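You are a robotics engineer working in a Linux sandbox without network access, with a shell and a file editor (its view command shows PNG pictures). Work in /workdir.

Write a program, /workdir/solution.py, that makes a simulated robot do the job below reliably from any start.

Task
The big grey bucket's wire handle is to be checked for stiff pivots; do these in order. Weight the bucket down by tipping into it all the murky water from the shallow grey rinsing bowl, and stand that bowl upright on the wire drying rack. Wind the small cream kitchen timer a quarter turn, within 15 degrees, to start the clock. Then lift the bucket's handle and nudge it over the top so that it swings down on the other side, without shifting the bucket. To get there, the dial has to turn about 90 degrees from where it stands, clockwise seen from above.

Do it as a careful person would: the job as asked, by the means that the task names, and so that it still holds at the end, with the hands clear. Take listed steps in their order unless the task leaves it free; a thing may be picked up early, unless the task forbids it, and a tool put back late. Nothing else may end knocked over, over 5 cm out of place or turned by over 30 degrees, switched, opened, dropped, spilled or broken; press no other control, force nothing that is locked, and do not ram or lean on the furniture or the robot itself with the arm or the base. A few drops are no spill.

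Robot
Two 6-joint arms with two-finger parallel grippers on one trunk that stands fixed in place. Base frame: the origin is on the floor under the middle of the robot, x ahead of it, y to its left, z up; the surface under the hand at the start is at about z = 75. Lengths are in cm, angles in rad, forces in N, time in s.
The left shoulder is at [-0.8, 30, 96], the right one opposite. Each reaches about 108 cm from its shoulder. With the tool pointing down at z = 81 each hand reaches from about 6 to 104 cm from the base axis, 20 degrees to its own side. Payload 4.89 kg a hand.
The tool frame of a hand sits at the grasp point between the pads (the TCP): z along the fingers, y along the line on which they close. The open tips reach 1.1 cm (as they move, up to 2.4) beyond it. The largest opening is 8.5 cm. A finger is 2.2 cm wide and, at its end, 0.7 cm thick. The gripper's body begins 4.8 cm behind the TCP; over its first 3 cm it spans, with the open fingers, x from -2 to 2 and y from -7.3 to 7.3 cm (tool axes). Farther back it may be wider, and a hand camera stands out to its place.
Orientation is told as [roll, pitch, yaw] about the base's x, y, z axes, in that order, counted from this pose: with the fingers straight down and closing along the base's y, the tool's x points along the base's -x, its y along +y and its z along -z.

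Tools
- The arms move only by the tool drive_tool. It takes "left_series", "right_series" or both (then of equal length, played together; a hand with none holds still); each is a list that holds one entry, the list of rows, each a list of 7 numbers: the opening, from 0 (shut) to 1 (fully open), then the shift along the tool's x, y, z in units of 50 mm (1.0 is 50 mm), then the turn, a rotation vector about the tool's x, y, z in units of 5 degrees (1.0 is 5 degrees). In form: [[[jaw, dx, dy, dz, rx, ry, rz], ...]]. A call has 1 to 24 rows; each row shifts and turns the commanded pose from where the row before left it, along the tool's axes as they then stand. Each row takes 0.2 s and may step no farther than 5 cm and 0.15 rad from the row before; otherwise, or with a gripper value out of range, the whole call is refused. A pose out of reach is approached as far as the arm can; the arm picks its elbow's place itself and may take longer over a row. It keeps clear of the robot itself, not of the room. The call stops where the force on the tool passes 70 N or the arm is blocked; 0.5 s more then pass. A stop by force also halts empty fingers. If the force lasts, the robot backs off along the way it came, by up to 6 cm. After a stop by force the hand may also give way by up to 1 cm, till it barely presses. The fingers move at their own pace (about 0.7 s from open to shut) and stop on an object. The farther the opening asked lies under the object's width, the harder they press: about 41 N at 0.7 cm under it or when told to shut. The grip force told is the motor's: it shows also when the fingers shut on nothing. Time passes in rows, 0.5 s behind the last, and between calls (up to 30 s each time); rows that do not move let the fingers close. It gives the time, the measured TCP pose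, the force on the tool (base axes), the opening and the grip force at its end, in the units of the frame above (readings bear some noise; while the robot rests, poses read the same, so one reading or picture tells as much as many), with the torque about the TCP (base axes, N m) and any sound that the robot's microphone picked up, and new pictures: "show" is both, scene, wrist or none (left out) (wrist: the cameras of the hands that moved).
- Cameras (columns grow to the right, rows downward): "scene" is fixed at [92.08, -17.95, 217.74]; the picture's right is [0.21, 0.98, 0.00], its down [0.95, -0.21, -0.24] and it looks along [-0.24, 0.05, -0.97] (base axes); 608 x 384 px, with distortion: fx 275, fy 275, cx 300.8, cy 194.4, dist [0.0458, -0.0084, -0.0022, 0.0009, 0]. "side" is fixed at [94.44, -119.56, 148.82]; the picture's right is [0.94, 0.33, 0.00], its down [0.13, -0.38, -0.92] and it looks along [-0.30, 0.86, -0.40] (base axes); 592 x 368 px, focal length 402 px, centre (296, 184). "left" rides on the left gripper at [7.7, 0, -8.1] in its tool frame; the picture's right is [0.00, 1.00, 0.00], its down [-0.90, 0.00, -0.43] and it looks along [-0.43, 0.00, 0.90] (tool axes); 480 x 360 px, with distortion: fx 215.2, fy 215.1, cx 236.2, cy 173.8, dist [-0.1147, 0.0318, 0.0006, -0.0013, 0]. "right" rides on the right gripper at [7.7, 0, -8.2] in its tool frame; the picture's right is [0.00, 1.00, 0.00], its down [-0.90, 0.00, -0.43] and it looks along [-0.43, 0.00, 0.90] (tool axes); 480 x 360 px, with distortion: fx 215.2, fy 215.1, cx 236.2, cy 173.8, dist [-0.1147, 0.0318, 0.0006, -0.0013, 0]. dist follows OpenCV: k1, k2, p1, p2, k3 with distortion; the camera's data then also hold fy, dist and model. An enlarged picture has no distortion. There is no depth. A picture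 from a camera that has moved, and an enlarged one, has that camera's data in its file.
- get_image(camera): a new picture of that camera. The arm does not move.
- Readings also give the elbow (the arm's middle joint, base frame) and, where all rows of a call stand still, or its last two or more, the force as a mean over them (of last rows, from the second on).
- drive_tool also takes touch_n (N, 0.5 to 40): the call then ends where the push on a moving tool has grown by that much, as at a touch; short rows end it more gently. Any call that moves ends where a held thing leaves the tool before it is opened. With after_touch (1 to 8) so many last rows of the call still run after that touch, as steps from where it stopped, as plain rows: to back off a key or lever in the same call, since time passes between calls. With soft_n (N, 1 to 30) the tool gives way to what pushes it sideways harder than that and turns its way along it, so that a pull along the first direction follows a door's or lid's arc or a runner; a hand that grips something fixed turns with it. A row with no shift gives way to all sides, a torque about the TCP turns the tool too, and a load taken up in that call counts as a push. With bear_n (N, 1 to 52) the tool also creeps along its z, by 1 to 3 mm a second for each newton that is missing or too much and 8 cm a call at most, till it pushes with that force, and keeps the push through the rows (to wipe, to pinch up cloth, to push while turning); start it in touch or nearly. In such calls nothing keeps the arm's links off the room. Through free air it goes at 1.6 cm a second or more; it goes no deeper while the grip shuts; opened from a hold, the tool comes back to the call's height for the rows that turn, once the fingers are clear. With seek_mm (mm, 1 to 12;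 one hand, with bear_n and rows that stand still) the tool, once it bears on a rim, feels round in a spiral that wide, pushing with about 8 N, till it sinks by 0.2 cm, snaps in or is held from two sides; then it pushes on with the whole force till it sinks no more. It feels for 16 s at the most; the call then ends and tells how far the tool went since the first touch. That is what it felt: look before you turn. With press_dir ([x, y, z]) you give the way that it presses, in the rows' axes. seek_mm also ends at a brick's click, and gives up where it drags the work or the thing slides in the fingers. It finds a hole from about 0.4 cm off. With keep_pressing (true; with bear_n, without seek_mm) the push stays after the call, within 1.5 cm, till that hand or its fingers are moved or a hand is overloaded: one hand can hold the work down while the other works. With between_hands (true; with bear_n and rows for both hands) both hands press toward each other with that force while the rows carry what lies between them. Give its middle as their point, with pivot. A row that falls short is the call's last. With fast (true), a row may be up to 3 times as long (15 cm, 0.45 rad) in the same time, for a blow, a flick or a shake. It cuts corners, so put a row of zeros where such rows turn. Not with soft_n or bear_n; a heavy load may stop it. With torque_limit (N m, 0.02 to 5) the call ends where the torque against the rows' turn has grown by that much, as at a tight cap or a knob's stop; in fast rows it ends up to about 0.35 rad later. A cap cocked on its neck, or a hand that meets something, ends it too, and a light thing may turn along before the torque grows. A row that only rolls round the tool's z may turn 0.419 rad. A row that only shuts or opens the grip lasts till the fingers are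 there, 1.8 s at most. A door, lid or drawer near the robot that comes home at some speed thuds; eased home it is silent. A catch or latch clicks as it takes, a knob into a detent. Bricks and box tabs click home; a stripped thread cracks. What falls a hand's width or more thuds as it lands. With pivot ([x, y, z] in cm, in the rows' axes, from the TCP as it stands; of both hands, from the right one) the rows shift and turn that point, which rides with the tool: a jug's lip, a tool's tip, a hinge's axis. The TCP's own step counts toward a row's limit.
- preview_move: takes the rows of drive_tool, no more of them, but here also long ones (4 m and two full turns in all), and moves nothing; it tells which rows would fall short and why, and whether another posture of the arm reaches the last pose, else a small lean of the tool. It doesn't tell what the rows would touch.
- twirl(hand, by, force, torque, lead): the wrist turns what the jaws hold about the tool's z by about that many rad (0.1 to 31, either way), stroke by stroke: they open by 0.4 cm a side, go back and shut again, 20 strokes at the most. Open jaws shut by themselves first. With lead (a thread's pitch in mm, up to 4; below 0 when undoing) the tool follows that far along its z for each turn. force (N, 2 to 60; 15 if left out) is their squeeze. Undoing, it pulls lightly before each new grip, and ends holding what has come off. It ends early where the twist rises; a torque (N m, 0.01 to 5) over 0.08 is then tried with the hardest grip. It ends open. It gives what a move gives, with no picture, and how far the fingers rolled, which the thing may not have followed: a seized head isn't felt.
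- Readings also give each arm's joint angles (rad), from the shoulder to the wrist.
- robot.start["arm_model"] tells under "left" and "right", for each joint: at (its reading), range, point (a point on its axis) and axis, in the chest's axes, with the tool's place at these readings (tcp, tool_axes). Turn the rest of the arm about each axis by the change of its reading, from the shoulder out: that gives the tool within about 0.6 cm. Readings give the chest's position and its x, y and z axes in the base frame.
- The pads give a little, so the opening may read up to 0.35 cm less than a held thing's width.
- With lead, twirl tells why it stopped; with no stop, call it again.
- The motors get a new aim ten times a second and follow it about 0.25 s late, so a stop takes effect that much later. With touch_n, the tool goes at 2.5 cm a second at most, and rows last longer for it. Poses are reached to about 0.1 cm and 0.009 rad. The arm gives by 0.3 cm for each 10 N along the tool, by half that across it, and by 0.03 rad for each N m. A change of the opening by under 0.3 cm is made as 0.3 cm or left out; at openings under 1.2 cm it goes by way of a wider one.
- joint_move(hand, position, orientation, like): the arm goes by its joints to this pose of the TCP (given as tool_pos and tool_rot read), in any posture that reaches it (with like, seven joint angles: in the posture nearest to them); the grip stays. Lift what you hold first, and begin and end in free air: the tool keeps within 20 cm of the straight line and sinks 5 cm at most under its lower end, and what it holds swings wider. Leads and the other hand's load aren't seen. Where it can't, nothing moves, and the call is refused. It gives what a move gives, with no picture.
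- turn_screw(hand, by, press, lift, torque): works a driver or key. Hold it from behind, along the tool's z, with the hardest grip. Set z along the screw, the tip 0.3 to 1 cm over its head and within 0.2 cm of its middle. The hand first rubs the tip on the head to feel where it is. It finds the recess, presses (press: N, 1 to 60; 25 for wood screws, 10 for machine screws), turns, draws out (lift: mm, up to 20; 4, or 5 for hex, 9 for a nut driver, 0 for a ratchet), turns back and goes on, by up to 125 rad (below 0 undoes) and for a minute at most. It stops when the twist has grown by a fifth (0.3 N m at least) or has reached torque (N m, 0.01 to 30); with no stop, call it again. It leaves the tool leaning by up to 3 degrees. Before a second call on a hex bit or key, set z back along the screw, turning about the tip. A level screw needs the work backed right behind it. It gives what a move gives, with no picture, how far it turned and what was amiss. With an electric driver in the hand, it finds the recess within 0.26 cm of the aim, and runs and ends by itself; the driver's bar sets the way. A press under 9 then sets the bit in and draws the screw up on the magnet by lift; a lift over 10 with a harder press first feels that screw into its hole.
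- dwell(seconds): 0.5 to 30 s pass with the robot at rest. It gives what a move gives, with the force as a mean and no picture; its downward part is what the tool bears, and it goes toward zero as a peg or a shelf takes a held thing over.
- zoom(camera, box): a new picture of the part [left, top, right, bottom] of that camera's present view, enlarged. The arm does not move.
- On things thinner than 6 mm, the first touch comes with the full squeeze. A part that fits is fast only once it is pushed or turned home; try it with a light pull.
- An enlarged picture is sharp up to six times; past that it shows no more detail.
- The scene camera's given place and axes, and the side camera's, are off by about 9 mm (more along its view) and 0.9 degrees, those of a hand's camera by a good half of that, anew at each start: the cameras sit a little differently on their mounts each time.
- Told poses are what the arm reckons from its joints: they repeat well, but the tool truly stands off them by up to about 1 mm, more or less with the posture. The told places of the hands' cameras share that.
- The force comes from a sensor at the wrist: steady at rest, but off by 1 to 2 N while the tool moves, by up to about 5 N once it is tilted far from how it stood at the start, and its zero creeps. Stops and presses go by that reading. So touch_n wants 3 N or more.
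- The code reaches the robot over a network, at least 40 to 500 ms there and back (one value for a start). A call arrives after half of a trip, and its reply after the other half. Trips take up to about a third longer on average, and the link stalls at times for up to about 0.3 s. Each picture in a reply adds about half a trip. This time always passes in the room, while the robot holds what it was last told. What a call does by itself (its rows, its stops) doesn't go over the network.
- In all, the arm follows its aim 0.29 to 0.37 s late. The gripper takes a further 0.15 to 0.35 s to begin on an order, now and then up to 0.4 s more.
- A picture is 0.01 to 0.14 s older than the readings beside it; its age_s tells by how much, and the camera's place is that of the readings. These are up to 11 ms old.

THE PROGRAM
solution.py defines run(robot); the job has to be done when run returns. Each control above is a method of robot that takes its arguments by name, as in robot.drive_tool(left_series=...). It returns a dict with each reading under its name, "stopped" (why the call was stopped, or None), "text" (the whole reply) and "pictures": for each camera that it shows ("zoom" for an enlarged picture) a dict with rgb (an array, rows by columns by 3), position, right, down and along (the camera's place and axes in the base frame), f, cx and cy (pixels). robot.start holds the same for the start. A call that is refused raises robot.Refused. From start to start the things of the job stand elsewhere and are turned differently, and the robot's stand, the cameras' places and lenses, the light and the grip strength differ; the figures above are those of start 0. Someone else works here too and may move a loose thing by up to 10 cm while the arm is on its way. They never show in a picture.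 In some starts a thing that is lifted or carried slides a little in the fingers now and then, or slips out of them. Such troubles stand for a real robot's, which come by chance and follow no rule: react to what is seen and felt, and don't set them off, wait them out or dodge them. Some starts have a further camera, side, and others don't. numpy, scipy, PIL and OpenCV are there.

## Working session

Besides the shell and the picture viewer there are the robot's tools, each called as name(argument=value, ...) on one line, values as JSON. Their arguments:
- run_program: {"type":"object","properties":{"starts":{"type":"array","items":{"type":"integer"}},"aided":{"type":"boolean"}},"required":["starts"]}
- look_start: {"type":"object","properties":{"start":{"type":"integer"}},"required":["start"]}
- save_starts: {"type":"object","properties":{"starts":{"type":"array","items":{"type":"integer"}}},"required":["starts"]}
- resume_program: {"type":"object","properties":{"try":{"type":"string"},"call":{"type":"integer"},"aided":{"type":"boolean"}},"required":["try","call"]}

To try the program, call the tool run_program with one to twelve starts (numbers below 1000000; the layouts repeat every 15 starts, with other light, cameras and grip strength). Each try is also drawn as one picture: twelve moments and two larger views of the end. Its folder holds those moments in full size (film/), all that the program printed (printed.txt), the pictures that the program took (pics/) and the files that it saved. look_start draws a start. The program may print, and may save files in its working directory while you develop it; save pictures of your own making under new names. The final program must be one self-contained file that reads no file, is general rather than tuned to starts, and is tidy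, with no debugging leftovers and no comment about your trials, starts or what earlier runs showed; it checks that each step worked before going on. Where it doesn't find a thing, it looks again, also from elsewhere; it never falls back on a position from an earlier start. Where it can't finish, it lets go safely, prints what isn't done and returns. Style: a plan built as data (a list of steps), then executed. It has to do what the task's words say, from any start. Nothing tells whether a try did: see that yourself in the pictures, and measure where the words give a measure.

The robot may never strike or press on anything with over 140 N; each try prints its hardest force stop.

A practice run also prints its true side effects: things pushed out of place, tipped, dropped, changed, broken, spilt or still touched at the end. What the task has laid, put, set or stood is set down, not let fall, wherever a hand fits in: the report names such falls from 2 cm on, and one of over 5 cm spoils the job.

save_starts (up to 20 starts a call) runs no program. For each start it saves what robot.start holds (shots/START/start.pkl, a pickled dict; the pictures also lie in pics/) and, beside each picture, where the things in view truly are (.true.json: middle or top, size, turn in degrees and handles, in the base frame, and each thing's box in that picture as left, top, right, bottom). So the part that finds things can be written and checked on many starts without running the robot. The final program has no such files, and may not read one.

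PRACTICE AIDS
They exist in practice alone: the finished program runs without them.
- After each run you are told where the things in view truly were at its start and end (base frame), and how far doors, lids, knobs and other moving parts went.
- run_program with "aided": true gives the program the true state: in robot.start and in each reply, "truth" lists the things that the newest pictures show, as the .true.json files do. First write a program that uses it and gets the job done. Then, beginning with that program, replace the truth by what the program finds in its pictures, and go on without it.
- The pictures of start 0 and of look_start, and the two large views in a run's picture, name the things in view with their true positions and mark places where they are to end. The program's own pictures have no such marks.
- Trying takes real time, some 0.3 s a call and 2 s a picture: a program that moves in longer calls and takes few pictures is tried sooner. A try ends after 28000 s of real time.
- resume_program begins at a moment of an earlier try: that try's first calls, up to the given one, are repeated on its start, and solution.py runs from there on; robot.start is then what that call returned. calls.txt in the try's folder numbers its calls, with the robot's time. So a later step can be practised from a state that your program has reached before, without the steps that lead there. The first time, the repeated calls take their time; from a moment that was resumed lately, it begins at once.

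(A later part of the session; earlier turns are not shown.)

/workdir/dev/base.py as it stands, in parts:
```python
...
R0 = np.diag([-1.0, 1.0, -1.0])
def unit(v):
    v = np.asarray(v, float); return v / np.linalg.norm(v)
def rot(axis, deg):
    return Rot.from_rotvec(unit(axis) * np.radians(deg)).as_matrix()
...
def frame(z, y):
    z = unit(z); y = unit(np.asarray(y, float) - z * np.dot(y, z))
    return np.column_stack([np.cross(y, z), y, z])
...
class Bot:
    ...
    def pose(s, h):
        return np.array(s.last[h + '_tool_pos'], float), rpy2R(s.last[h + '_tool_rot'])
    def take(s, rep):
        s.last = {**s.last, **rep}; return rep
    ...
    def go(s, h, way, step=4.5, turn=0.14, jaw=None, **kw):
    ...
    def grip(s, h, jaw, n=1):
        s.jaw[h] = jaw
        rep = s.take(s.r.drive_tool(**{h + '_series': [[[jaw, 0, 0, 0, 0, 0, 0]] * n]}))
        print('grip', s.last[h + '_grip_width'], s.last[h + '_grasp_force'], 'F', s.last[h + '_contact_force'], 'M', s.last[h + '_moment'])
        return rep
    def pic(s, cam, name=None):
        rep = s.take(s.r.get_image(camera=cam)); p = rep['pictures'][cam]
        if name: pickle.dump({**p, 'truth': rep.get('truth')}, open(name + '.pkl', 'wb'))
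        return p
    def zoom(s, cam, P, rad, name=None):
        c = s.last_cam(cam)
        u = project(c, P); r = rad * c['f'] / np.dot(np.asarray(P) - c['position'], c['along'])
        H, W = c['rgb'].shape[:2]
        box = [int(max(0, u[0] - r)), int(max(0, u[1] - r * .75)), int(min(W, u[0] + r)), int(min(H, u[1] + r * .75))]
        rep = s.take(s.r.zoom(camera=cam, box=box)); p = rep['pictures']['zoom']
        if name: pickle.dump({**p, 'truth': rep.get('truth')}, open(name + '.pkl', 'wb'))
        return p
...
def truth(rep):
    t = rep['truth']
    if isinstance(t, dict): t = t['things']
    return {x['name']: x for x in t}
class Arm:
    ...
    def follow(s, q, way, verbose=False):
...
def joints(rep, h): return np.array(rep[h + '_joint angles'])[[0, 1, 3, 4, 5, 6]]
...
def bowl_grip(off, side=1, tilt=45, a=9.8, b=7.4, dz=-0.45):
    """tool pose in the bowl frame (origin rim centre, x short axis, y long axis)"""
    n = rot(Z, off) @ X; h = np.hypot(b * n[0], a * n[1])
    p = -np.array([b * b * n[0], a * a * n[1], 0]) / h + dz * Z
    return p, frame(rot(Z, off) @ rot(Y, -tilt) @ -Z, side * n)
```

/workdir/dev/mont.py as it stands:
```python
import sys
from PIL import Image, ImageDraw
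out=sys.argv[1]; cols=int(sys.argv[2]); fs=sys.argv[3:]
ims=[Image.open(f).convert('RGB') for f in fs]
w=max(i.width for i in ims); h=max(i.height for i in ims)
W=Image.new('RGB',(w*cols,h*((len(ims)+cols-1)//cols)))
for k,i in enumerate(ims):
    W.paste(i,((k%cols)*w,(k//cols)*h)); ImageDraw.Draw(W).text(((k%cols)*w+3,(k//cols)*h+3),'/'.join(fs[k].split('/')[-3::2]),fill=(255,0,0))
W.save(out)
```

```bash
cd /workdir/dev && cat > e3.py <<'E'
def ease(n):
    s = np.linspace(0, 1, n + 1)[1:]
    return s * s * (3 - 2 * s)
def run(robot):
    b = Bot(robot); T = dict(truth(robot.start))
    def look(cam='right', tag=''):
        b.pic(cam); T.update(truth(b.last)); t = T['grey rinsing bowl']
        p, R = b.pose('right')
        print('   ', tag, 'bowl', t['centre'], t['yaw'], t['tilt'], 'in hand', R.T @ (np.array(t['centre']) - p), 'bucket', T['slop bucket']['centre'], T['slop bucket']['yaw'], 'dial', T['dial']['centre'], T['dial']['now'], 'rack', T['wire drying rack']['top'])
    def smooth(a, z, n):
        w = Rot.from_matrix(z[1] @ a[1].T).as_rotvec()
        return [(a[0] + (z[0] - a[0]) * s, Rot.from_rotvec(w * s).as_matrix() @ a[1]) for s in ease(n)]
    g, G = bowl_grip(15, side=-1)
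    def tool(c, H): return np.array(c) + H @ g, H @ G
    b.go('left', [(np.array([40, 50, 128.]), rot(Z, 40) @ R0), (np.array([22, 85, 120.]), rot(Z, 85) @ R0)])
    look('scene', 'start')
    def grasp():
        t = T['grey rinsing bowl']; c = np.array(t['centre']); c[2] = 81.4
        return c, (t['yaw'] + 90 + 90) % 180 - 90
    c, h = grasp(); p, R = tool(c, rot(Z, h))
    b.go('right', [(np.array([55, -30, 120.]), rot(Z, -20) @ R0), (np.array([80, -30, 112.]), R), (p - 5 * R[:, 2] + 4 * Z, R)], jaw=0.55)
    look('right', 'pre')
    c, h = grasp(); p, R = tool(c, rot(Z, h))
    b.go('right', [(p - 3.5 * R[:, 2], R)], step=2)
    look('right', 'pre2')
    b.go('right', [(p, R)], step=1, touch_n=4)
    b.grip('right', 0); look('right', 'grip')
    H = rot(Z, h)
    b.go('right', [tool(c + 3 * Z, H)], step=0.6); look('right', 'lift')
    c1 = c + [-8, 0, 22]
    b.go('right', [tool(*x) for x in smooth((c + 3 * Z, H), (c1, H), 14)]); look('right', 'up')
    bk = np.array(T['slop bucket']['centre']); hp = -35
    def pour(t):
        H = rot(Z, hp) @ rot(Y, t); low = min(0, (H @ [5.3, 0, -6.4])[2] - (H @ [8.5, 0, 0])[2])
        lip = np.array([bk[0], bk[1], 103.5 - low]) + rot(Z, hp) @ [0, 0, 0]
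        return lip - H @ [8.5, 0, 0], H
    c2 = np.array([72, -5, 111.]); H2 = rot(Z, 5)
    b.go('right', [tool(*x) for x in smooth((c1, H), (c2, H2), 16)]); look('right', 'carry')
    bk = np.array(T['slop bucket']['centre'])
    b.go('right', [tool(*x) for x in smooth((c2, H2), pour(0), 18)]); look('right', 'over')
    for t0, t1 in ((0, 30), (30, 50), (50, 70), (70, 90), (90, 110)):
        b.go('right', [tool(*pour(t)) for t in np.linspace(t0, t1, 11)[1:]]); look('right', 'pour %d' % t1)
        if 'side' in robot.start['pictures']: b.zoom('side', bk + [0, 0, 22], 30)
    rep = b.take(robot.dwell(seconds=3)); print(rep['text'])
    b.go('right', [tool(*pour(t)) for t in np.linspace(110, 0, 23)[1:]]); look('right', 'back')
    rk = np.array(T['wire drying rack']['top'])
    c3 = np.array([52, -15, 113.])
    b.go('right', [tool(c3, rot(Z, -80)), tool(rk * [1, 1, 0] + [0, -5, 111], rot(Z, -130)), tool(rk + [0, -5, 26], rot(Z, -180)), tool(rk + [0, -4, 14], rot(Z, -180)), tool(rk + [0, 0, 10], rot(Z, -180))], step=3, turn=0.1); look('right', 'above rack')
    rk = np.array(T['wire drying rack']['top'])
    b.go('right', [tool(rk + [0, 0, 8], rot(Z, -180))], step=1)
    b.go('right', [tool(rk + [0, 0, 5.4], rot(Z, -180))], step=0.2, touch_n=3); look('right', 'down')
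    b.grip('right', 0.55)
    p, R = b.pose('right')
    b.go('right', [(p - 5 * R[:, 2], R), (p - 6 * R[:, 2] + 12 * Z, R)], step=1.5); look('right', 'released')
    b.go('right', [(np.array([50, -35, 110.]), rot(Z, -110) @ R0), (np.array([45, -45, 110.]), R0)], jaw=1.0); look('right', 'clear')
    d = np.array(T['dial']['centre']); R = rot(Z, 45) @ R0
    b.go('right', [(d + [0, 0, 7], R)]); look('right', 'dial'); print(T.get('kitchen timer'))
    d = np.array(T['dial']['centre']); d[2] = 80.6
    b.go('right', [(d + 4 * Z, R), (d, R)], step=1.5)
    b.grip('right', 0.6); look('right', 'dial grip')
    b.go('right', [(d, rot(Z, -45) @ R0)], turn=0.1); look('right', 'turned'); print(T.get('kitchen timer'))
    b.grip('right', 1.0)
    b.go('right', [(d + 25 * Z, R0)]); look('right', 'left dial'); print(T.get('kitchen timer'))
    look('scene')
    hd = T['slop bucket handle']; pv = np.array(hd['pivot']); n = np.array(hd['handles'][0]) - pv; n[2] = 0; n = unit(n); u = np.cross(Z, n)
    beta = 0 if n[1] < -0.7 else 65
    def fork(th, r, lag):
        E = rot(u, th); e = E @ Z; F = rot(u, th - lag)
        zt = -(F @ Z * np.cos(np.radians(beta)) + u * np.sin(np.radians(beta)))
        return pv + 14.6 * e - (r - 14.6) * zt, frame(zt, -(F @ n) * SIDE)
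    SIDE = 1
    b.go('right', [(np.array([45, -35, 112.]), R0), fork(93, 22, 20), fork(93, 19, 20)], jaw=0.4); look('right', 'handle')
    b.go('right', [fork(93, 15.9, 20)], step=0.7, touch_n=3); look('right', 'forked')
    if 'side' in robot.start['pictures']: b.zoom('side', bk + [0, -10, 12], 20)
    b.go('right', [fork(th, np.interp(th, [55, 75], [15, 15.9]), np.interp(th, [-25, 93], [-15, 20])) for th in np.linspace(93, -25, 24)[1:]]); look('right', 'top'); print(T['slop bucket handle'])
    b.go('right', [fork(-25, 22, -15)], step=1.5); look('scene', 'end'); print(T['slop bucket handle'])
    print(b.last['text'])
E
cat base.py e3.py > ../solution.py; cat > k4.py <<'E'
from base import *
st=pickle.load(open('/workdir/shots/0/start.pkl','rb'))
A=Arm(st,'right'); q0=joints(st,'right')
g,G=bowl_grip(15,side=-1)
def tool(c,H): return np.array(c)+H@g, H@G
rk=np.array([38,-23,77.2])
A.follow(q0,[tool([90,-20,105],rot(Z,40)),tool([72,-5,111],rot(Z,5)),tool([40,15,110],rot(Z,-35)),tool([52,-15,113], rot(Z, -80)), tool(rk * [1, 1, 0] + [0, -5, 111], rot(Z, -130)), tool(rk + [0, -5, 26], rot(Z, -180)), tool(rk + [0, -4, 14], rot(Z, -180)),(np.array([50, -35, 110.]), rot(Z, -110) @ R0)],True)
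pv=np.array([47,10,99.5]); n=-Y; u=np.cross(Z,n); beta=0
for SIDE in (1,-1):
    def fork(th, r, lag):
        E = rot(u, th); e = E @ Z; F = rot(u, th - lag)
        zt = -(F @ Z * np.cos(np.radians(beta)) + u * np.sin(np.radians(beta)))
        return pv + 14.6 * e - (r - 14.6) * zt, frame(zt, -(F @ n) * SIDE)
    A.follow(q0,[(np.array([45, -35, 112.]), R0),fork(93,22,20),fork(93,16,20),fork(45,15,5),fork(0,15,-8),fork(-25,15,-15),fork(-25,22,-15)],True)
A=Arm(st,'left'); A.follow(joints(st,'left'),[(np.array([40, 50, 128.]), rot(Z, 40) @ R0), (np.array([22, 85, 120.]), rot(Z, 85) @ R0)],True)
E
python3 k4.py
```

```text
True [ 86.76 -26.99 104.55] [ -10.   34.   76.  133.   50. -147.] w1 [ 65.63 -51.9  117.78] w2 [ 67.86 -39.39 117.78]
True [ 65.34  -8.87 110.55] [ 17.  10. 107. 161.  88. -92.] w1 [ 46.2  -28.94 120.59] w2 [ 42.48 -16.79 120.59]
True [ 32.41  16.32 109.55] [ 69.  21.  82. 105. 135.  -1.] w1 [ 24.59   8.27 126.48] w2 [ 12.73  12.84 126.48]
True [ 47.56  -8.7  112.55] [ 42.  13.  84.  81. 133.  23.] w1 [ 41.66  -9.06 132.46] w2 [ 33.18   0.4  132.46]
True [ 39.97 -20.55 110.55] [ 28.   9.  87.  57. 115.  62.] w1 [ 46.23 -19.93 133.91] w2 [ 40.29  -8.7  133.9 ]
True [ 44.97 -24.72 102.75] [ 8. 18. 86. 59. 95. 85.] w1 [ 56.33 -33.9  126.92] w2 [ 54.48 -21.33 126.92]
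True [ 44.97 -23.72  90.75] [ 9. 24. 96. 75. 94. 86.] w1 [ 56.56 -32.98 114.93] w2 [ 54.51 -20.44 114.92]
True [ 50. -35. 110.] [ -8.  -9. 104.  96.  90. 101.] w1 [ 38.22 -46.09 134.21] w2 [ 40.1  -33.53 134.21]
True [ 45. -35. 112.] [-10. -16. 107.  91.  90. -10.] w1 [ 33.01 -45.85 136.21] w2 [ 35.14 -33.33 136.21]
True [ 47.   -11.66 100.9 ] [ -9.   2. 130. 105.  19. -28.] w1 [ 36.21 -45.98 112.47] w2 [ 38.17 -33.43 112.47]
True [47.   -5.92 99.15] [ -1.  10. 133. 141.  17.  -2.] w1 [ 36.85 -41.66 106.62] w2 [ 37.01 -28.95 106.62]
True [ 47.    -0.58 110.13] [ 16.  -1. 109. 121.  52.  21.] w1 [ 41.18 -31.06 126.39] w2 [ 37.64 -18.85 126.39]
True [ 47.     9.94 114.5 ] [38. 18. 71. 93. 84. 38.] w1 [ 46.87  -9.58 137.61] w2 [ 39.11   0.48 137.61]
True [ 47.    16.24 113.13] [46. 36. 42. 71. 97. 47.] w1 [ 49.34   4.47 138.22] w2 [ 40.14  13.24 138.22]
True [ 47.    17.46 120.02] [47. 46. 14. 53. 97. 47.] w1 [ 49.51   5.71 145.12] w2 [ 40.22  14.38 145.12]
True [ 45. -35. 112.] [-10. -16. 107.  91.  90. -10.] w1 [ 33.01 -45.85 136.21] w2 [ 35.14 -33.33 136.21]
True [ 47.   -11.66 100.9 ] [ -9.   2. 130. 105.  19. 152.] w1 [ 36.2  -45.99 112.49] w2 [ 38.16 -33.44 112.49]
False [47.   -5.92 99.15] [ -1.  10. 133. 141.  17. 175.] w1 [ 36.85 -41.66 106.62] w2 [ 37.   -28.95 106.62]
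False [ 47.    -0.58 110.13] [ 16.  -1. 109. 121.  52. 175.] w1 [ 41.18 -31.07 126.4 ] w2 [ 37.65 -18.87 126.4 ]
False [ 47.     9.94 114.5 ] [ 38.  18.  71.  93.  84. 175.] w1 [ 46.87  -9.59 137.61] w2 [ 39.11   0.47 137.61]
False [ 47.    16.24 113.13] [ 46.  36.  42.  71.  97. 175.] w1 [ 49.34   4.47 138.23] w2 [ 40.15  13.24 138.23]
False [ 47.    17.46 120.02] [ 47.  46.  14.  52.  97. 175.] w1 [ 49.52   5.72 145.14] w2 [ 40.23  14.38 145.14]
True [ 40.  50. 128.] [-36. -19.  85.  66.  90.   4.] w1 [ 24.46  54.46 152.2 ] w2 [ 31.88  44.15 152.2 ]
True [ 22.  85. 120.] [-87.  -7.  88.  81.  90.  -2.] w1 [  8.73  75.78 144.2 ] w2 [ 21.4   75.01 144.2 ]
```

run_program(starts=[0], aided=true)

```text
start 0: the program crashed; ended at 31 s after 16 calls; force stops 0; side effects: water bowl is still touched; picture: runs/004_start0/film.png
truly, at the start (base frame, cm): grey rinsing bowl middle [104.7, -17.0, 78.2], turned -50.0 degrees; slop bucket middle [44.6, 9.9, 88.2], turned -1.0 degrees; wire drying rack top [43.0, -18.0, 77.2], turned -90.0 degrees; dial middle [40.9, -62.6, 79.8], turned to 0.0 degrees (shut 0.0, open 355.0); slop bucket handle middle [44.3, -3.4, 98.8], turned to 93.0 degrees (shut 93.0, open -93.0)
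truly, at the end (base frame, cm): grey rinsing bowl middle [72.1, -4.9, 107.7], turned -86.0 degrees; slop bucket middle [44.6, 9.9, 88.2], turned -1.0 degrees; wire drying rack top [43.0, -18.0, 77.2], turned -90.0 degrees; dial middle [40.9, -62.6, 79.8], turned to 0.0 degrees (shut 0.0, open 355.0); slop bucket handle middle [44.3, -3.4, 98.8], turned to 93.0 degrees (shut 93.0, open -93.0); leopard spotted pot middle [69.7, -28.7, 84.5], turned -90.0 degrees; black paint cup middle [80.0, 2.0, 77.8], turned -90.0 degrees; lilac turntable middle [68.9, -30.4, 78.2], turned to -0.0 degrees (shut 0.0, open 360.0); banding wheel middle [68.9, -30.4, 76.1], turned -90.0 degrees; wire drying rack middle [43.0, -18.0, 76.1], turned -90.0 degrees; blue paint cup middle [86.0, 11.0, 77.8], turned -90.0 degrees
truly, parts that move: dial turns from 0 (shut) to 355 (open) degrees: 0 at the start, 0 to 0 on the way, 0 at the end; slop bucket handle turns from 93 (shut) to -93 (open) degrees: 93 at the start, 93 to 93 on the way, 93 at the end; lilac turntable turns from 0 (shut) to 360 (open) degrees: -0 at the start, -0 to -0 on the way, -0 at the end
1.3  -0.68 15.16] bucket [44.6, 9.9, 88.2] -1.0 dial [40.9, -62.6, 79.8] 0.0 rack [43.0, -18.0, 77.2]
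right t 15.1 at [100.08 -26.06  83.38] err [ 0.04 -0.04 -0.04] rot [-0.12 -0.13 -0.27] F [0.6, -2.2, -0.3] M [0.23, 0.01, 0.18] w 4.72
    pre2 bowl [104.7, -17.0, 78.2] -50.0 0 in hand [-1.48 -3.46 10.78] bucket [44.6, 9.9, 88.2] -1.0 dial [40.9, -62.6, 79.8] 0.0 rack [43.0, -18.0, 77.2]
right t 17.7 at [101.46 -23.97  81.  ] err [-0.    0.02  0.05] rot [ 0.1  -0.21  0.02] F [0.0, -2.5, -0.3] M [0.24, -0.07, 0.15] w 4.72
grip 1.45 40.8 F [-1.3, -2.9, -0.2] M [0.14, -0.16, 0.15]
    grip bowl [104.8, -16.9, 78.2] -50.0 0 in hand [-1.31 -3.49  7.39] bucket [44.6, 9.9, 88.2] -1.0 dial [40.9, -62.6, 79.8] 0.0 rack [43.0, -18.0, 77.2]
right t 21.9 at [101.43 -24.09  83.96] err [-0.03 -0.1   0.01] rot [0.15 0.25 0.02] F [-0.7, -2.4, -4.0] M [-0.05, 0.04, 0.07] w 1.45
    lift bowl [104.8, -17.0, 81.2] -51.0 1 in hand [-1.29 -3.52  7.43] bucket [44.6, 9.9, 88.2] -1.0 dial [40.9, -62.6, 79.8] 0.0 rack [43.0, -18.0, 77.2]
right t 25.9 at [ 93.47 -24.   102.96] err [ 0.01 -0.01  0.01] rot [0.15 0.25 0.02] F [0.3, -2.5, -5.4] M [0.09, 0.05, 0.17] w 1.45
    up bowl [96.8, -16.9, 100.2] -51.0 1 in hand [-1.33 -3.51  7.42] bucket [44.6, 9.9, 88.2] -1.0 dial [40.9, -62.6, 79.8] 0.0 rack [43.0, -18.0, 77.2]
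right t 30.3 at [ 65.36  -8.72 110.42] err [ 0.02  0.15 -0.13] rot [-0.13 -0.14 -0.11] F [-0.4, -0.6, -3.6] M [-0.15, 0.23, 0.08] w 1.45
Traceback (most recent call last):
  File "solution.py", line 166, in run
    b.go('right', [tool(*x) for x in smooth((c1, H), (c2, H2), 16)]); look('right', 'carry')
                                                                      ~~~~^^^^^^^^^^^^^^^^^^
  File "solution.py", line 137, in look
    print('   ', tag, 'bowl', t['centre'], t['yaw'], t['tilt'], 'in hand', R.T @ (np.array(t['centre']) - p), 'bucket', T['slop bucket']['centre'], T['slop bucket']['yaw'], 'dial', T['dial']['centre'], T['dial']['now'], 'rack', T['wire drying rack']['top'])
                                                                                                                                                                                                                                    ~~~~~~~~~~~~~~~~~~~~~^^^^^^^
KeyError: 'top'
```

```bash
cd /workdir/dev && python3 - <<'E'
s=open('base.py').read()
s=s.replace("    return {x['name']: x for x in t}","    return {x['name']: ({**x, 'top': [*x['centre'][:2], 77.2]} if x['name'] == 'wire drying rack' and 'top' not in x else x) for x in t}")
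open('base.py','w').write(s)
E
cat base.py e3.py > ../solution.py
```

```text
(no output)
```

run_program(starts=[0], aided=true)

```text
start 0: the program ran to its end; ended at 120 s after 67 calls; force stops 0; side effects: none; picture: runs/005_start0/film.png
truly, at the start (base frame, cm): grey rinsing bowl middle [104.7, -17.0, 78.2], turned -50.0 degrees; slop bucket middle [44.6, 9.9, 88.2], turned -1.0 degrees; wire drying rack top [43.0, -18.0, 77.2], turned -90.0 degrees; dial middle [40.9, -62.6, 79.8], turned to 0.0 degrees (shut 0.0, open 355.0); slop bucket handle middle [44.3, -3.4, 98.8], turned to 93.0 degrees (shut 93.0, open -93.0)
truly, at the end (base frame, cm): grey rinsing bowl middle [43.0, -18.0, 80.4], turned 90.0 degrees; slop bucket middle [44.6, 10.5, 88.2], turned -1.0 degrees; wire drying rack top [43.0, -18.0, 77.2], turned -90.0 degrees; dial middle [41.0, -62.7, 79.8], turned to 79.4 degrees (shut 0.0, open 355.0); slop bucket handle middle [44.9, 23.7, 98.8], turned to -93.0 degrees (shut 93.0, open -93.0)
truly, parts that move: dial turns from 0 (shut) to 355 (open) degrees: 0 at the start, 0 to 81.2 on the way, 79.4 at the end; slop bucket handle turns from 93 (shut) to -93 (open) degrees: 93 at the start, -93 to 93 on the way, -93 at the end; lilac turntable turns from 0 (shut) to 360 (open) degrees: -0 at the start, -0 to -0 on the way, -0 at the end
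6.7], 'size': [6.2, 6.2, 3.4], 'yaw': -122.0, 'tilt': 0, 'foot_top_z': [75.0, 78.4]}
grip 8.53 0.1 F [-0.3, 0.0, 0.1] M [0.0, -0.05, -0.01]
right t 103.7 at [ 40.84 -62.5  105.59] err [-0.06  0.1  -0.01] rot [-0.17 -0.11 -0.  ] F [-0.9, 1.3, 0.3] M [-0.18, -0.12, -0.01] w 8.53
    left dial bowl [43.0, -18.0, 80.4] 90.0 0 in hand [-2.11 44.58 25.06] bucket [44.6, 9.9, 88.2] -1.0 dial [41.0, -62.7, 79.8] 81.0 rack [43.0, -18.0, 77.2]
{'name': 'kitchen timer', 'centre': [41.0, -62.7, 76.7], 'size': [6.2, 6.2, 3.4], 'yaw': -122.0, 'tilt': 0, 'foot_top_z': [75.0, 78.4]}
     bowl [43.0, -18.0, 80.4] 90.0 0 in hand [-2.11 44.58 25.06] bucket [44.6, 9.9, 88.2] -1.0 dial [41.0, -62.7, 79.8] 81.0 rack [43.0, -18.0, 77.2]
right t 108.8 at [ 44.16  -8.92 100.1 ] err [-0.05 -0.04  0.08] rot [-0.01 -0.11  0.2 ] F [-1.4, -4.7, -0.1] M [0.21, -0.07, -0.24] w 3.44
    handle bowl [43.0, -18.0, 80.4] 90.0 0 in hand [  1.04 -21.5   -2.94] bucket [44.6, 9.9, 88.2] -1.0 dial [41.0, -62.7, 79.8] 80.5 rack [43.0, -18.0, 77.2]
STOP stopped in row 5 (right hand): the force on the tool changed by as much as was asked; the commanded pose now lies on the row's line, as far along as the tool got
right t 111.2 at [44.23 -6.64 99.33] err [-0.04 -0.72  0.21] rot [ 0.22 -0.12  0.09] F [-1.5, -4.4, 0.2] M [0.17, -0.05, -0.26] w 3.44
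    forked bowl [43.0, -18.0, 80.4] 90.0 0 in hand [  1.05 -21.41  -5.43] bucket [44.6, 10.4, 88.2] -1.0 dial [41.0, -62.7, 79.8] 80.2 rack [43.0, -18.0, 77.2]
right t 117.4 at [ 44.8   16.2  113.08] err [ 0.07  0.06 -0.05] rot [-0.31  0.12 -0.31] F [-0.4, 0.5, 0.2] M [-0.05, -0.06, 0.02] w 3.44
    top bowl [43.0, -18.0, 80.4] 90.0 0 in hand [  0.84 -27.83  38.28] bucket [44.6, 10.5, 88.2] -1.0 dial [41.0, -62.7, 79.8] 79.6 rack [43.0, -18.0, 77.2]
{'name': 'slop bucket handle', 'centre': [44.7, 16.3, 111.4], 'handles': [[44.7, 16.9, 112.6]], 'moves': 'turns', 'axis': [1.0, -0.02, 0.0], 'pivot': [44.6, 10.5, 99.5], 'now': -26.0, 'shut_open': [93.0, -93.0]}
right t 119.6 at [ 44.74  17.24 119.98] err [-0.01 -0.11 -0.04] rot [ 0.31 -0.12  0.2 ] F [-0.4, 0.5, -1.4] M [-0.12, -0.03, 0.01] w 3.44
    end bowl [43.0, -18.0, 80.4] 90.0 0 in hand [  1.22 -28.11  44.95] bucket [44.6, 10.5, 88.2] -1.0 dial [41.0, -62.7, 79.8] 79.4 rack [43.0, -18.0, 77.2]
{'name': 'slop bucket handle', 'centre': [44.9, 23.7, 98.8], 'handles': [[44.9, 25.0, 98.7]], 'moves': 'turns', 'axis': [1.0, -0.02, 0.0], 'pivot': [44.6, 10.5, 99.5], 'now': -93.0, 'shut_open': [93.0, -93.0]}
taken
```

```bash
cd /workdir/runs/005_start0; cut -c1-150 printed.txt | sed -n 14,78p | grep -v '^left_\|^chest'; ls pics/*.png | tr '\n' ' '; cd pics;  python3 /workdir/dev/mont.py /workdir/pics/a.png 2 $(ls *zoom.png | head -6)
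```

```text
right t 31.8 at [ 65.35  -8.87 110.45] err [ 0.01  0.   -0.1 ] rot [ 0.07 -0.01  0.29] F [0.4, -0.7, -4.1] M [-0.12, 0.27, 0.11] w 1.45
    carry bowl [72.0, -5.0, 107.8] -85.0 1 in hand [-1.32 -3.48  7.24] bucket [44.6, 9.9, 88.2] -1.0 dial [40.9, -62.6, 79.8] 0.0 rack [43.0, -18.0, 7
right t 36.6 at [ 30.19  16.23 109.44] err [ 0.15  0.14 -0.01] rot [ 0.17 -0.04 -0.21] F [-0.3, 1.3, -3.6] M [-0.13, 0.29, -0.07] w 1.45
    over bowl [37.7, 14.9, 106.8] -126.0 1 in hand [-1.34 -3.44  7.18] bucket [44.6, 9.9, 88.2] -1.0 dial [40.9, -62.6, 79.8] 0.0 rack [43.0, -18.0, 7
right t 39.8 at [ 31.49  15.09 114.83] err [-0.07  0.06  0.04] rot [-0.33 -0.25 -0.1 ] F [-0.4, 0.2, -4.0] M [-0.02, 0.2, 0.0] w 1.45
    pour 30 bowl [37.2, 15.0, 109.1] -126.0 29 in hand [-1.32 -3.46  7.19] bucket [44.6, 9.9, 88.2] -1.0 dial [40.9, -62.6, 79.8] 0.0 rack [43.0, -18.
right t 43.3 at [ 34.35  13.15 116.72] err [ 0.06  0.03 -0.01] rot [-0.03 -0.25 -0.02] F [0.1, -1.3, -1.9] M [0.16, 0.1, 0.0] w 1.45
    pour 50 bowl [38.3, 14.4, 109.7] -126.0 50 in hand [-1.35 -3.53  7.22] bucket [44.6, 9.9, 88.2] -1.0 dial [40.9, -62.6, 79.8] 0.0 rack [43.0, -18.
right t 46.8 at [ 38.04  10.46 117.86] err [ 0.   -0.03 -0.03] rot [0.32 0.52 0.02] F [-0.9, -1.1, -1.3] M [0.15, -0.06, -0.13] w 1.45
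    pour 70 bowl [39.8, 13.2, 110.4] -126.0 70 in hand [-1.34 -3.54  7.21] bucket [44.6, 9.9, 88.2] -1.0 dial [40.9, -62.6, 79.8] 0.0 rack [43.0, -18.
right t 50.3 at [ 42.34   7.39 118.96] err [-0.01 -0.08 -0.01] rot [-0.   -0.23 -0.16] F [-1.4, -2.4, -0.8] M [0.24, -0.11, -0.33] w 1.45
    pour 90 bowl [42.1, 11.6, 111.9] -126.0 89 in hand [-1.35 -3.55  7.29] bucket [44.6, 9.9, 88.2] -1.0 dial [40.9, -62.6, 79.8] 0.0 rack [43.0, -18.
right t 53.9 at [ 46.78   4.41 118.13] err [ 0.07 -0.01 -0.06] rot [-0.3   0.06 -0.01] F [-3.1, -3.5, -1.5] M [0.26, -0.07, -0.7] w 1.45
    pour 110 bowl [44.6, 9.9, 112.4] -126.0 109 in hand [-1.34 -3.51  7.32] bucket [44.6, 9.9, 88.2] -1.0 dial [40.9, -62.6, 79.8] 0.0 rack [43.0, -18
t: 58.2
right_tool_pos: [46.78, 4.41, 118.12]
right_tool_rot: [1.143, -0.241, 0.869]
right_contact_force: [-3.0, -3.5, -1.6]
right_mean force: [-3.05, -3.51, -1.91]
right_moment: [0.26, -0.06, -0.69]
right_grip_width: 1.45
right_grasp_force: 40.6
right_joint angles: [0.284, 0.391, 0.0, 1.183, 0.77, 0.621, -1.173]
right_elbow: [21.4, -36.79, 135.29]
right t 63.6 at [ 29.89  16.06 109.55] err [-0.15 -0.03  0.1 ] rot [0.07 0.18 0.19] F [-0.8, 0.9, 0.7] M [-0.11, 0.09, 0.01] w 1.45
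    back bowl [37.5, 14.7, 106.9] -125.0 1 in hand [-1.3  -3.54  7.25] bucket [44.6, 9.9, 88.2] -1.0 dial [40.9, -62.6, 79.8] 0.0 rack [43.0, -18.0, 7
right t 72.8 at [ 50.05 -14.77  86.81] err [ 0.08 -0.05  0.06] rot [-0.06 -0.22 -0.11] F [-1.4, 0.6, -1.7] M [-0.05, -0.03, 0.04] w 1.45
    above rack bowl [43.0, -18.0, 84.2] 89.0 1 in hand [-1.31 -3.58  7.24] bucket [44.6, 9.9, 88.2] -1.0 dial [40.9, -62.6, 79.8] 0.0 rack [43.0, -18.
right t 74.7 at [ 49.97 -14.73  84.73] err [-0.   -0.01 -0.02] rot [ 0.05 -0.19 -0.23] F [-2.1, 0.0, -0.3] M [0.04, -0.25, 0.01] w 1.45
STOP stopped in row 10 (right hand): the force on the tool changed by as much as was asked; the commanded pose now lies on the row's line, as far alon
right t 77.5 at [ 49.97 -14.69  83.08] err [-0.    0.03  0.93] rot [0.11 0.24 0.29] F [-1.3, 0.3, 0.5] M [0.01, -0.05, 0.03] w 1.45
    down bowl [42.9, -18.0, 80.5] 90.0 1 in hand [-1.34 -3.59  7.27] bucket [44.6, 9.9, 88.2] -1.0 dial [40.9, -62.6, 79.8] 0.0 rack [43.0, -18.0, 77.
grip 4.72 0.1 F [-1.4, 0.6, 0.1] M [-0.04, -0.08, 0.05]
right t 82.9 at [ 54.05 -13.64  99.31] err [-0.03 -0.07  0.  ] rot [0. 0. 0.] F [-2.0, 0.7, 0.5] M [-0.05, -0.17, 0.04] w 4.72
    released bowl [43.0, -18.0, 80.4] 90.0 0 in hand [-1.35  5.1  21.7 ] bucket [44.6, 9.9, 88.2] -1.0 dial [40.9, -62.6, 79.8] 0.0 rack [43.0, -18.0,
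right t 88.5 at [ 44.9  -44.95 110.05] err [-0.1   0.05  0.05] rot [-0.17 -0.29 -0.  ] F [-0.2, -0.3, 0.7] M [0.03, -0.03, 0.0] w 8.53
    clear bowl [43.0, -18.0, 80.4] 90.0 0 in hand [ 2.05 27.04 29.56] bucket [44.6, 9.9, 88.2] -1.0 dial [40.9, -62.6, 79.8] 0.0 rack [43.0, -18.0, 77
right t 91.1 at [ 40.73 -62.46  86.78] err [-0.17  0.14 -0.02] rot [0.24 0.08 0.03] F [0.0, 0.4, 0.4] M [-0.07, 0.0, 0.01] w 8.53
    dial bowl [43.0, -18.0, 80.4] 90.0 0 in hand [-33.05  29.79   6.57] bucket [44.6, 9.9, 88.2] -1.0 dial [40.9, -62.6, 79.8] 0.0 rack [43.0, -18.0, 
{'name': 'kitchen timer', 'centre': [40.9, -62.6, 76.7], 'size': [6.2, 6.2, 3.4], 'yaw': -113.0, 'tilt': 0, 'foot_top_z': [75.0, 78.4]}
right t 93.3 at [ 40.93 -62.68  80.68] err [ 0.03 -0.08  0.08] rot [0.08 0.08 0.03] F [-0.5, 0.2, 0.1] M [-0.04, -0.08, 0.01] w 8.53
grip 6.15 39.6 F [-0.8, 0.3, 0.7] M [-0.01, -0.06, 0.0]
    dial grip bowl [43.0, -18.0, 80.4] 90.0 0 in hand [-33.07  30.09   0.21] bucket [44.6, 9.9, 88.2] -1.0 dial [40.9, -62.6, 79.8] 0.0 rack [43.0, -1
right t 99.4 at [ 40.93 -62.66  80.68] err [ 0.03 -0.06  0.08] rot [ 0.08  0.08 -0.21] F [-0.7, -0.5, 3.4] M [0.1, -0.05, 0.01] w 6.15
    turned bowl [43.0, -18.0, 80.4] 90.0 0 in hand [30.23 32.93  0.34] bucket [44.6, 9.9, 88.2] -1.0 dial [41.0, -62.7, 79.8] 81.2 rack [43.0, -18.0, 
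{'name': 'kitchen timer', 'centre': [41.0, -62.7, 76.7], 'size': [6.2, 6.2, 3.4], 'yaw': -122.0, 'tilt': 0, 'foot_top_z': [75.0, 78.4]}
grip 8.53 0.1 F [-0.3, 0.0, 0.1] M [0.0, -0.05, -0.01]
right t 103.7 at [ 40.84 -62.5  105.59] err [-0.06  0.1  -0.01] rot [-0.17 -0.11 -0.  ] F [-0.9, 1.3, 0.3] M [-0.18, -0.12, -0.01] w 8.53
    left dial bowl [43.0, -18.0, 80.4] 90.0 0 in hand [-2.11 44.58 25.06] bucket [44.6, 9.9, 88.2] -1.0 dial [41.0, -62.7, 79.8] 81.0 rack [43.0, -18.
{'name': 'kitchen timer', 'centre': [41.0, -62.7, 76.7], 'size': [6.2, 6.2, 3.4], 'yaw': -122.0, 'tilt': 0, 'foot_top_z': [75.0, 78.4]}
     bowl [43.0, -18.0, 80.4] 90.0 0 in hand [-2.11 44.58 25.06] bucket [44.6, 9.9, 88.2] -1.0 dial [41.0, -62.7, 79.8] 81.0 rack [43.0, -18.0, 77.2]
right t 108.8 at [ 44.16  -8.92 100.1 ] err [-0.05 -0.04  0.08] rot [-0.01 -0.11  0.2 ] F [-1.4, -4.7, -0.1] M [0.21, -0.07, -0.24] w 3.44
    handle bowl [43.0, -18.0, 80.4] 90.0 0 in hand [  1.04 -21.5   -2.94] bucket [44.6, 9.9, 88.2] -1.0 dial [41.0, -62.7, 79.8] 80.5 rack [43.0, -18.
STOP stopped in row 5 (right hand): the force on the tool changed by as much as was asked; the commanded pose now lies on the row's line, as far along
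pics/000_left.png pics/000_right.png pics/000_scene.png pics/000_side.png pics/003_scene.png pics/007_right.png pics/009_right.png pics/013_right.png pics/015_right.png pics/018_right.png pics/020_right.png pics/023_right.png pics/025_right.png pics/026_zoom.png pics/029_right.png pics/030_zoom.png pics/032_right.png pics/033_zoom.png pics/036_right.png pics/037_zoom.png pics/039_right.png pics/040_zoom.png pics/045_right.png pics/049_right.png pics/053_right.png pics/057_right.png pics/060_right.png pics/062_right.png pics/066_right.png pics/068_right.png pics/072_right.png pics/073_scene.png pics/075_right.png pics/078_right.png pics/079_zoom.png pics/082_right.png pics/084_scene.png 
```

View /workdir/pics/a.png

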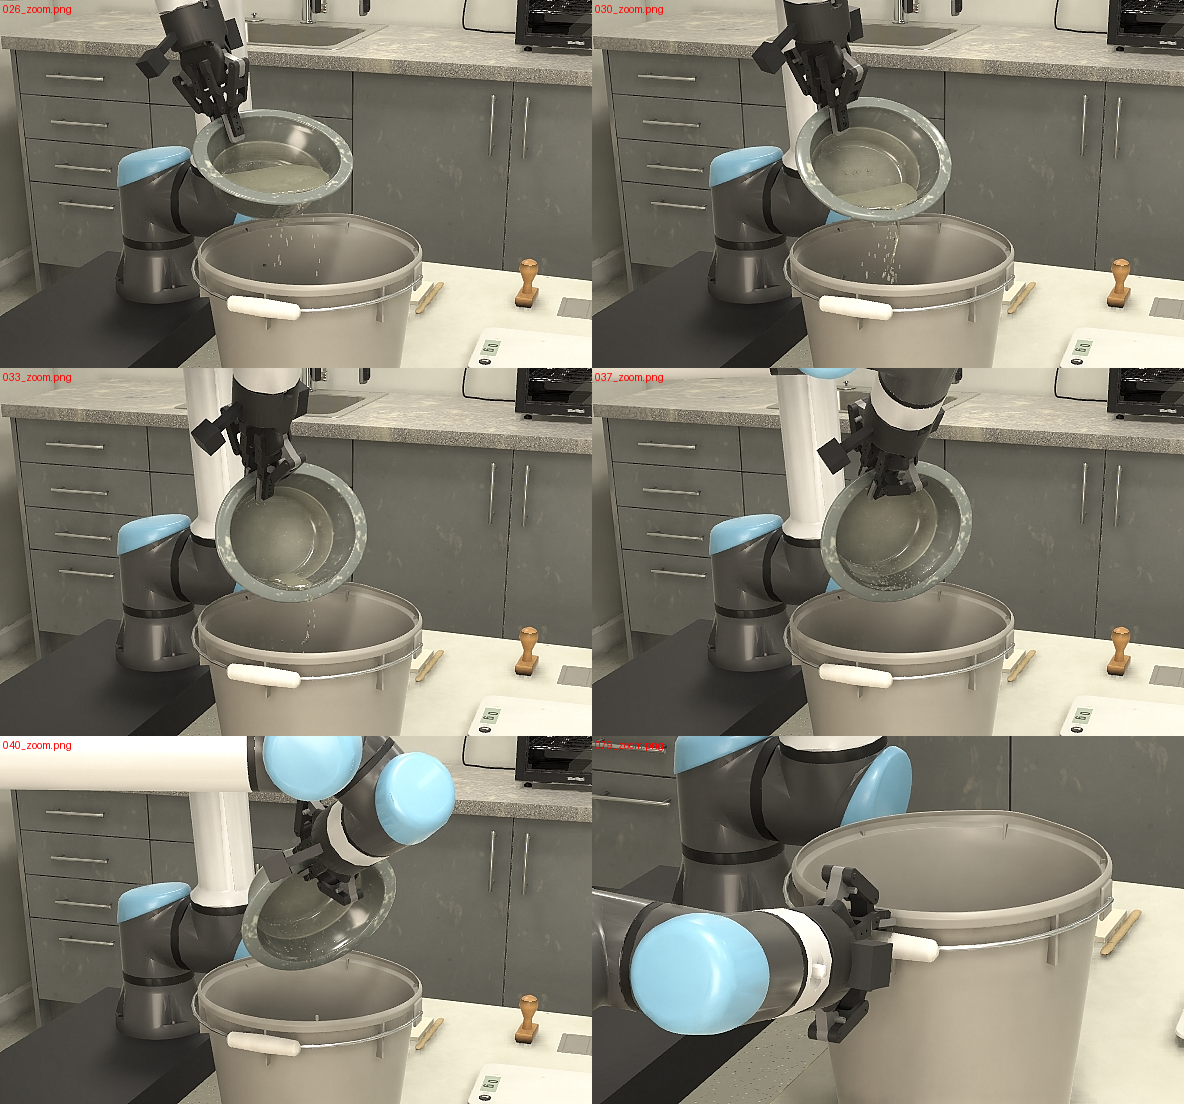

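```bash
cd /workdir/dev && cat > e4.py <<'E'
def run(robot):
    b = Bot(robot); T = {}
    def look(cam='scene'):
        b.pic(cam); T.update(truth(b.last))
    look()
    b.go('right', [(np.array([45, -15, 115.]), R0)], jaw=0)
    for az, tip in ((-90, 101.0), (-90, 100), (-90, 98), (-60, 100), (-30, 100)):
        c = np.array(T['slop bucket']['centre']); n = rot(Z, az) @ X; c[2] = tip + 2.4
        R = frame(-Z, np.cross(Z, -n))
        b.go('right', [(c + 18 * n + 4 * Z, R), (c + 17 * n, R)])
        b.go('right', [(c + 14.0 * n, R)], step=0.4)
        p, R = b.pose('right'); look('right'); c2 = np.array(T['slop bucket']['centre'])
        print('#### az', az, 'tip', tip, 'moved', c2[:2] - c[:2], 'radius', (p - c2) @ n - 1.1)
        b.go('right', [(c + 18 * n, R), (c + 18 * n + 6 * Z, R)])
    # side face probe with tool nearly level
    for hz in (97.0, 99.0):
        c = np.array(T['slop bucket']['centre']); n = -Y; c[2] = hz
        z = rot(X, -15) @ Y; R = frame(z, Z)
        b.go('right', [(c + 20 * n - 4 * z, R), (c + 15 * n - 2.4 * z, R)])
        b.go('right', [(c + 12.4 * n - 2.4 * z, R)], step=0.4)
        p, R = b.pose('right'); look('right'); c2 = np.array(T['slop bucket']['centre'])
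        print('#### level', hz, 'moved', c2[:2] - c[:2], 'radius', (p + 2.4 * z - c2) @ n - 0.18)
        b.go('right', [(c + 20 * n - 4 * z, R)])
    b.go('right', [(np.array([45, -45, 110.]), R0)], jaw=1)
    for force in (0, 4, 8, 15):
        look('right'); d = np.array(T['dial']['centre']); d[2] = 80.6; R = rot(Z, 30) @ R0
        b.go('right', [(d + 6 * Z, R)]); look('right'); d0 = T['dial']['now']; y0 = T['kitchen timer']['yaw']
        b.go('right', [(d, R)], step=1.5); b.grip('right', 0.6)
        kw = dict(bear_n=force) if force else {}
        if force:
            rep = b.take(robot.drive_tool(right_series=[[[0.6, 0, 0, 0, 0, 0, 0]] * 4], **kw)); print(rep['right_tool_pos'], rep['right_contact_force'], rep['stopped'])
        rep = b.take(robot.drive_tool(right_series=[[[0.6, 0, 0, 0, 0, 0, 1.0]] * 12], **kw)); print(rep['right_tool_pos'], rep['right_tool_rot'], rep['right_contact_force'], rep['right_moment'], rep['stopped'])
        b.zoom('right', d - 2 * Z, 4.5)
        b.grip('right', 1); b.go('right', [(d + 6 * Z, R)]); look('right')
        print('#### force', force, 'dial', T['dial']['now'] - d0, 'base', T['kitchen timer']['yaw'] - y0, T['dial']['centre'])
E
cat base.py e4.py > ../solution.py; tail -3 ../runs/005_start0/calls.txt
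```

```text
65 117.6 s get_image
66 119.6 s drive_tool
67 119.8 s get_image
```

resume_program(try="005_start0", call=67, aided=true)

```text
start 0: the program ran to its end; ended at 233 s after 78 calls; force stops 0; side effects: none; picture: runs/006_start0/film.png
truly, at the start (base frame, cm): grey rinsing bowl middle [104.7, -17.0, 78.2], turned -50.0 degrees; slop bucket middle [44.6, 9.9, 88.2], turned -1.0 degrees; wire drying rack top [43.0, -18.0, 77.2], turned -90.0 degrees; dial middle [40.9, -62.6, 79.8], turned to 0.0 degrees (shut 0.0, open 355.0); slop bucket handle middle [44.3, -3.4, 98.8], turned to 93.0 degrees (shut 93.0, open -93.0)
truly, at the end (base frame, cm): grey rinsing bowl middle [43.0, -18.0, 80.4], turned 90.0 degrees; slop bucket middle [43.6, 14.8, 88.2], turned 0.0 degrees; wire drying rack top [43.0, -18.0, 77.2], turned -90.0 degrees; dial middle [41.1, -62.8, 79.8], turned to 278.5 degrees (shut 0.0, open 355.0); slop bucket handle middle [43.6, 28.1, 98.8], turned to -93.0 degrees (shut 93.0, open -93.0); kitchen timer middle [41.1, -62.8, 76.7], turned -154.0 degrees; blank cup middle [62.0, -58.0, 79.5], turned -90.0 degrees; blank plate middle [66.0, -81.0, 76.0], turned -90.0 degrees; foam dabber middle [73.4, -49.6, 75.6], turned 16.0 degrees; water jug middle [81.0, -73.0, 82.2], turned -80.0 degrees; lilac turntable middle [68.9, -30.4, 78.2], turned to -0.0 degrees (shut 0.0, open 360.0); banding wheel middle [68.9, -30.4, 76.1], turned -90.0 degrees; leopard spotted pot middle [69.7, -28.7, 84.5], turned -90.0 degrees
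truly, parts that move: dial turns from 0 (shut) to 355 (open) degrees: 0 at the start, 0 to 279.1 on the way, 278.5 at the end; slop bucket handle turns from 93 (shut) to -93 (open) degrees: 93 at the start, -93 to 93 on the way, -93 at the end; lilac turntable turns from 0 (shut) to 360 (open) degrees: -0 at the start, -0 to -0 on the way, -0 at the end; kitchen scale tare button slides from 0 (shut) to 2 (open) mm: -0 at the start, -0 to -0 on the way, -0 at the end
]
[41.04, -62.78, 80.6] [-0.004, 0.004, -0.52] [-0.6, 1.0, 0.7] [-0.07, 0.01, 0.01] None
grip 8.53 0.0 F [-0.7, 0.4, 0.4] M [-0.06, -0.11, 0.01]
right t 186.6 at [ 40.99 -62.66  86.58] err [-0.01  0.04 -0.02] rot [-0.29 -0.3   0.48] F [-0.7, 0.0, -0.5] M [-0.01, -0.09, -0.01] w 8.53
#### force 0 dial 27.69999999999999 base -31.0 [41.0, -62.8, 79.8]
right t 188.3 at [ 40.99 -62.77  86.56] err [-0.01  0.03 -0.04] rot [-0.24  0.19 -0.09] F [0.0, -0.3, -0.3] M [0.05, -0.01, -0.02] w 8.53
right t 190.3 at [ 41.06 -62.79  80.66] err [0.06 0.01 0.06] rot [0.25 0.14 0.02] F [-1.3, 0.3, 0.6] M [-0.04, -0.2, 0.0] w 8.53
grip 6.19 38.6 F [-0.6, 0.1, 0.9] M [-0.02, -0.07, 0.02]
[41.05, -62.79, 80.67] [-1.6, 0.8, 6.1] None
[41.04, -62.82, 80.67] [0.005, 0.0, -0.529] [-1.7, 0.0, 3.4] [-0.02, -0.21, 0.04] None
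grip 8.53 0.0 F [-0.5, 0.4, 0.5] M [-0.07, -0.09, 0.01]
right t 201.5 at [ 41.05 -62.77  86.63] err [0.05 0.03 0.03] rot [ 0.16 -0.17  0.31] F [-0.9, -0.2, -0.1] M [0.03, -0.14, -0.01] w 8.53
#### force 4 dial 59.29999999999998 base -1.0 [41.0, -62.8, 79.8]
right t 203.2 at [ 41.02 -62.86  86.62] err [ 0.02 -0.06  0.02] rot [-0.16  0.5  -0.21] F [0.0, 0.4, -0.5] M [-0.06, -0.01, -0.01] w 8.53
right t 205.4 at [ 41.02 -62.77  80.59] err [ 0.02  0.03 -0.01] rot [-0.26 -0.01 -0.21] F [0.1, 0.0, 0.2] M [0.0, 0.0, 0.01] w 8.53
grip 6.19 39.1 F [0.0, 0.4, 1.6] M [-0.02, 0.02, 0.02]
[41.03, -62.77, 80.61] [-0.9, 1.8, 8.8] None
[41.03, -62.8, 80.61] [0.004, -0.004, -0.52] [-0.6, 0.5, 8.5] [0.05, 0.07, 0.04] None
grip 8.53 0.0 F [0.3, -0.4, 0.2] M [0.05, 0.02, 0.01]
right t 217.2 at [ 40.93 -62.74  86.36] err [-0.07  0.06 -0.24] rot [ 0.09 -0.15  0.02] F [-1.3, 0.2, -0.6] M [-0.05, -0.2, -0.01] w 8.53
#### force 8 dial 58.900000000000006 base 0.0 [41.0, -62.8, 79.8]
right t 218.9 at [ 40.99 -62.85  86.56] err [-0.01 -0.05 -0.04] rot [-0.2   0.35  0.02] F [0.3, 0.1, -0.3] M [-0.02, 0.03, -0.01] w 8.53
right t 220.9 at [ 41.06 -62.79  80.66] err [0.06 0.01 0.06] rot [-0.15 -0.09 -0.03] F [0.1, 1.3, 0.5] M [-0.2, -0.01, -0.01] w 8.53
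grip 6.15 37.6 F [0.1, 0.7, 1.2] M [-0.06, -0.01, 0.02]
[41.06, -62.79, 80.68] [-2.2, 2.4, 14.8] None
[41.08, -62.82, 80.68] [-0.003, 0.0, -0.522] [-3.3, -0.7, 13.2] [-0.02, 0.07, 0.02] None
grip 8.53 0.0 F [-0.2, -0.9, 0.1] M [0.12, -0.04, 0.0]
right t 232.8 at [ 40.97 -62.75  86.03] err [-0.03  0.05 -0.57] rot [ 0.04 -0.31 -0.21] F [-0.3, 0.6, -0.4] M [-0.1, -0.05, -0.01] w 8.53
#### force 15 dial 59.099999999999994 base 0.0 [41.1, -62.8, 79.8]
```

```bash
cd /workdir/runs/006_start0; grep '####' printed.txt; cd pics; ls *.png | tr '\n' ' '; cd ../../005_start0/pics; python3 /workdir/dev/mont.py /workdir/pics/a.png 3 009_right.png 018_right.png 023_right.png 049_right.png 062_right.png 066_right.png 075_right.png 078_right.png $(ls ../../006_start0/pics/*zoom.png | head -1); grep -h -o '"name": "kitchen timer"[^}]*' /workdir/shots/*/pics/*.true.json | cut -c1-120
```

```text
#### az -90 tip 101.0 moved [0.  0.6] radius 13.78
#### az -90 tip 100 moved [0.  0.8] radius 13.82
#### az -90 tip 98 moved [0.  0.8] radius 13.85
#### az -60 tip 100 moved [-0.4  0.7] radius 14.00297126534908
#### az -30 tip 100 moved [-0.6  0.3] radius 13.771727708819258
#### level 97.0 moved [0.  0.4] radius 12.861778016906236
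#### level 99.0 moved [0.  0.7] radius 13.121778016906237
#### force 0 dial 27.69999999999999 base -31.0 [41.0, -62.8, 79.8]
#### force 4 dial 59.29999999999998 base -1.0 [41.0, -62.8, 79.8]
#### force 8 dial 58.900000000000006 base 0.0 [41.0, -62.8, 79.8]
#### force 15 dial 59.099999999999994 base 0.0 [41.1, -62.8, 79.8]
085_scene.png 086_scene.png 091_right.png 095_right.png 100_right.png 105_right.png 110_right.png 115_right.png 119_right.png 123_right.png 125_right.png 130_right.png 131_zoom.png 134_right.png 135_right.png 137_right.png 143_right.png 144_zoom.png 147_right.png 148_right.png 151_right.png 156_right.png 157_zoom.png 161_right.png 162_right.png 164_right.png 170_right.png 171_zoom.png 174_right.png 
```

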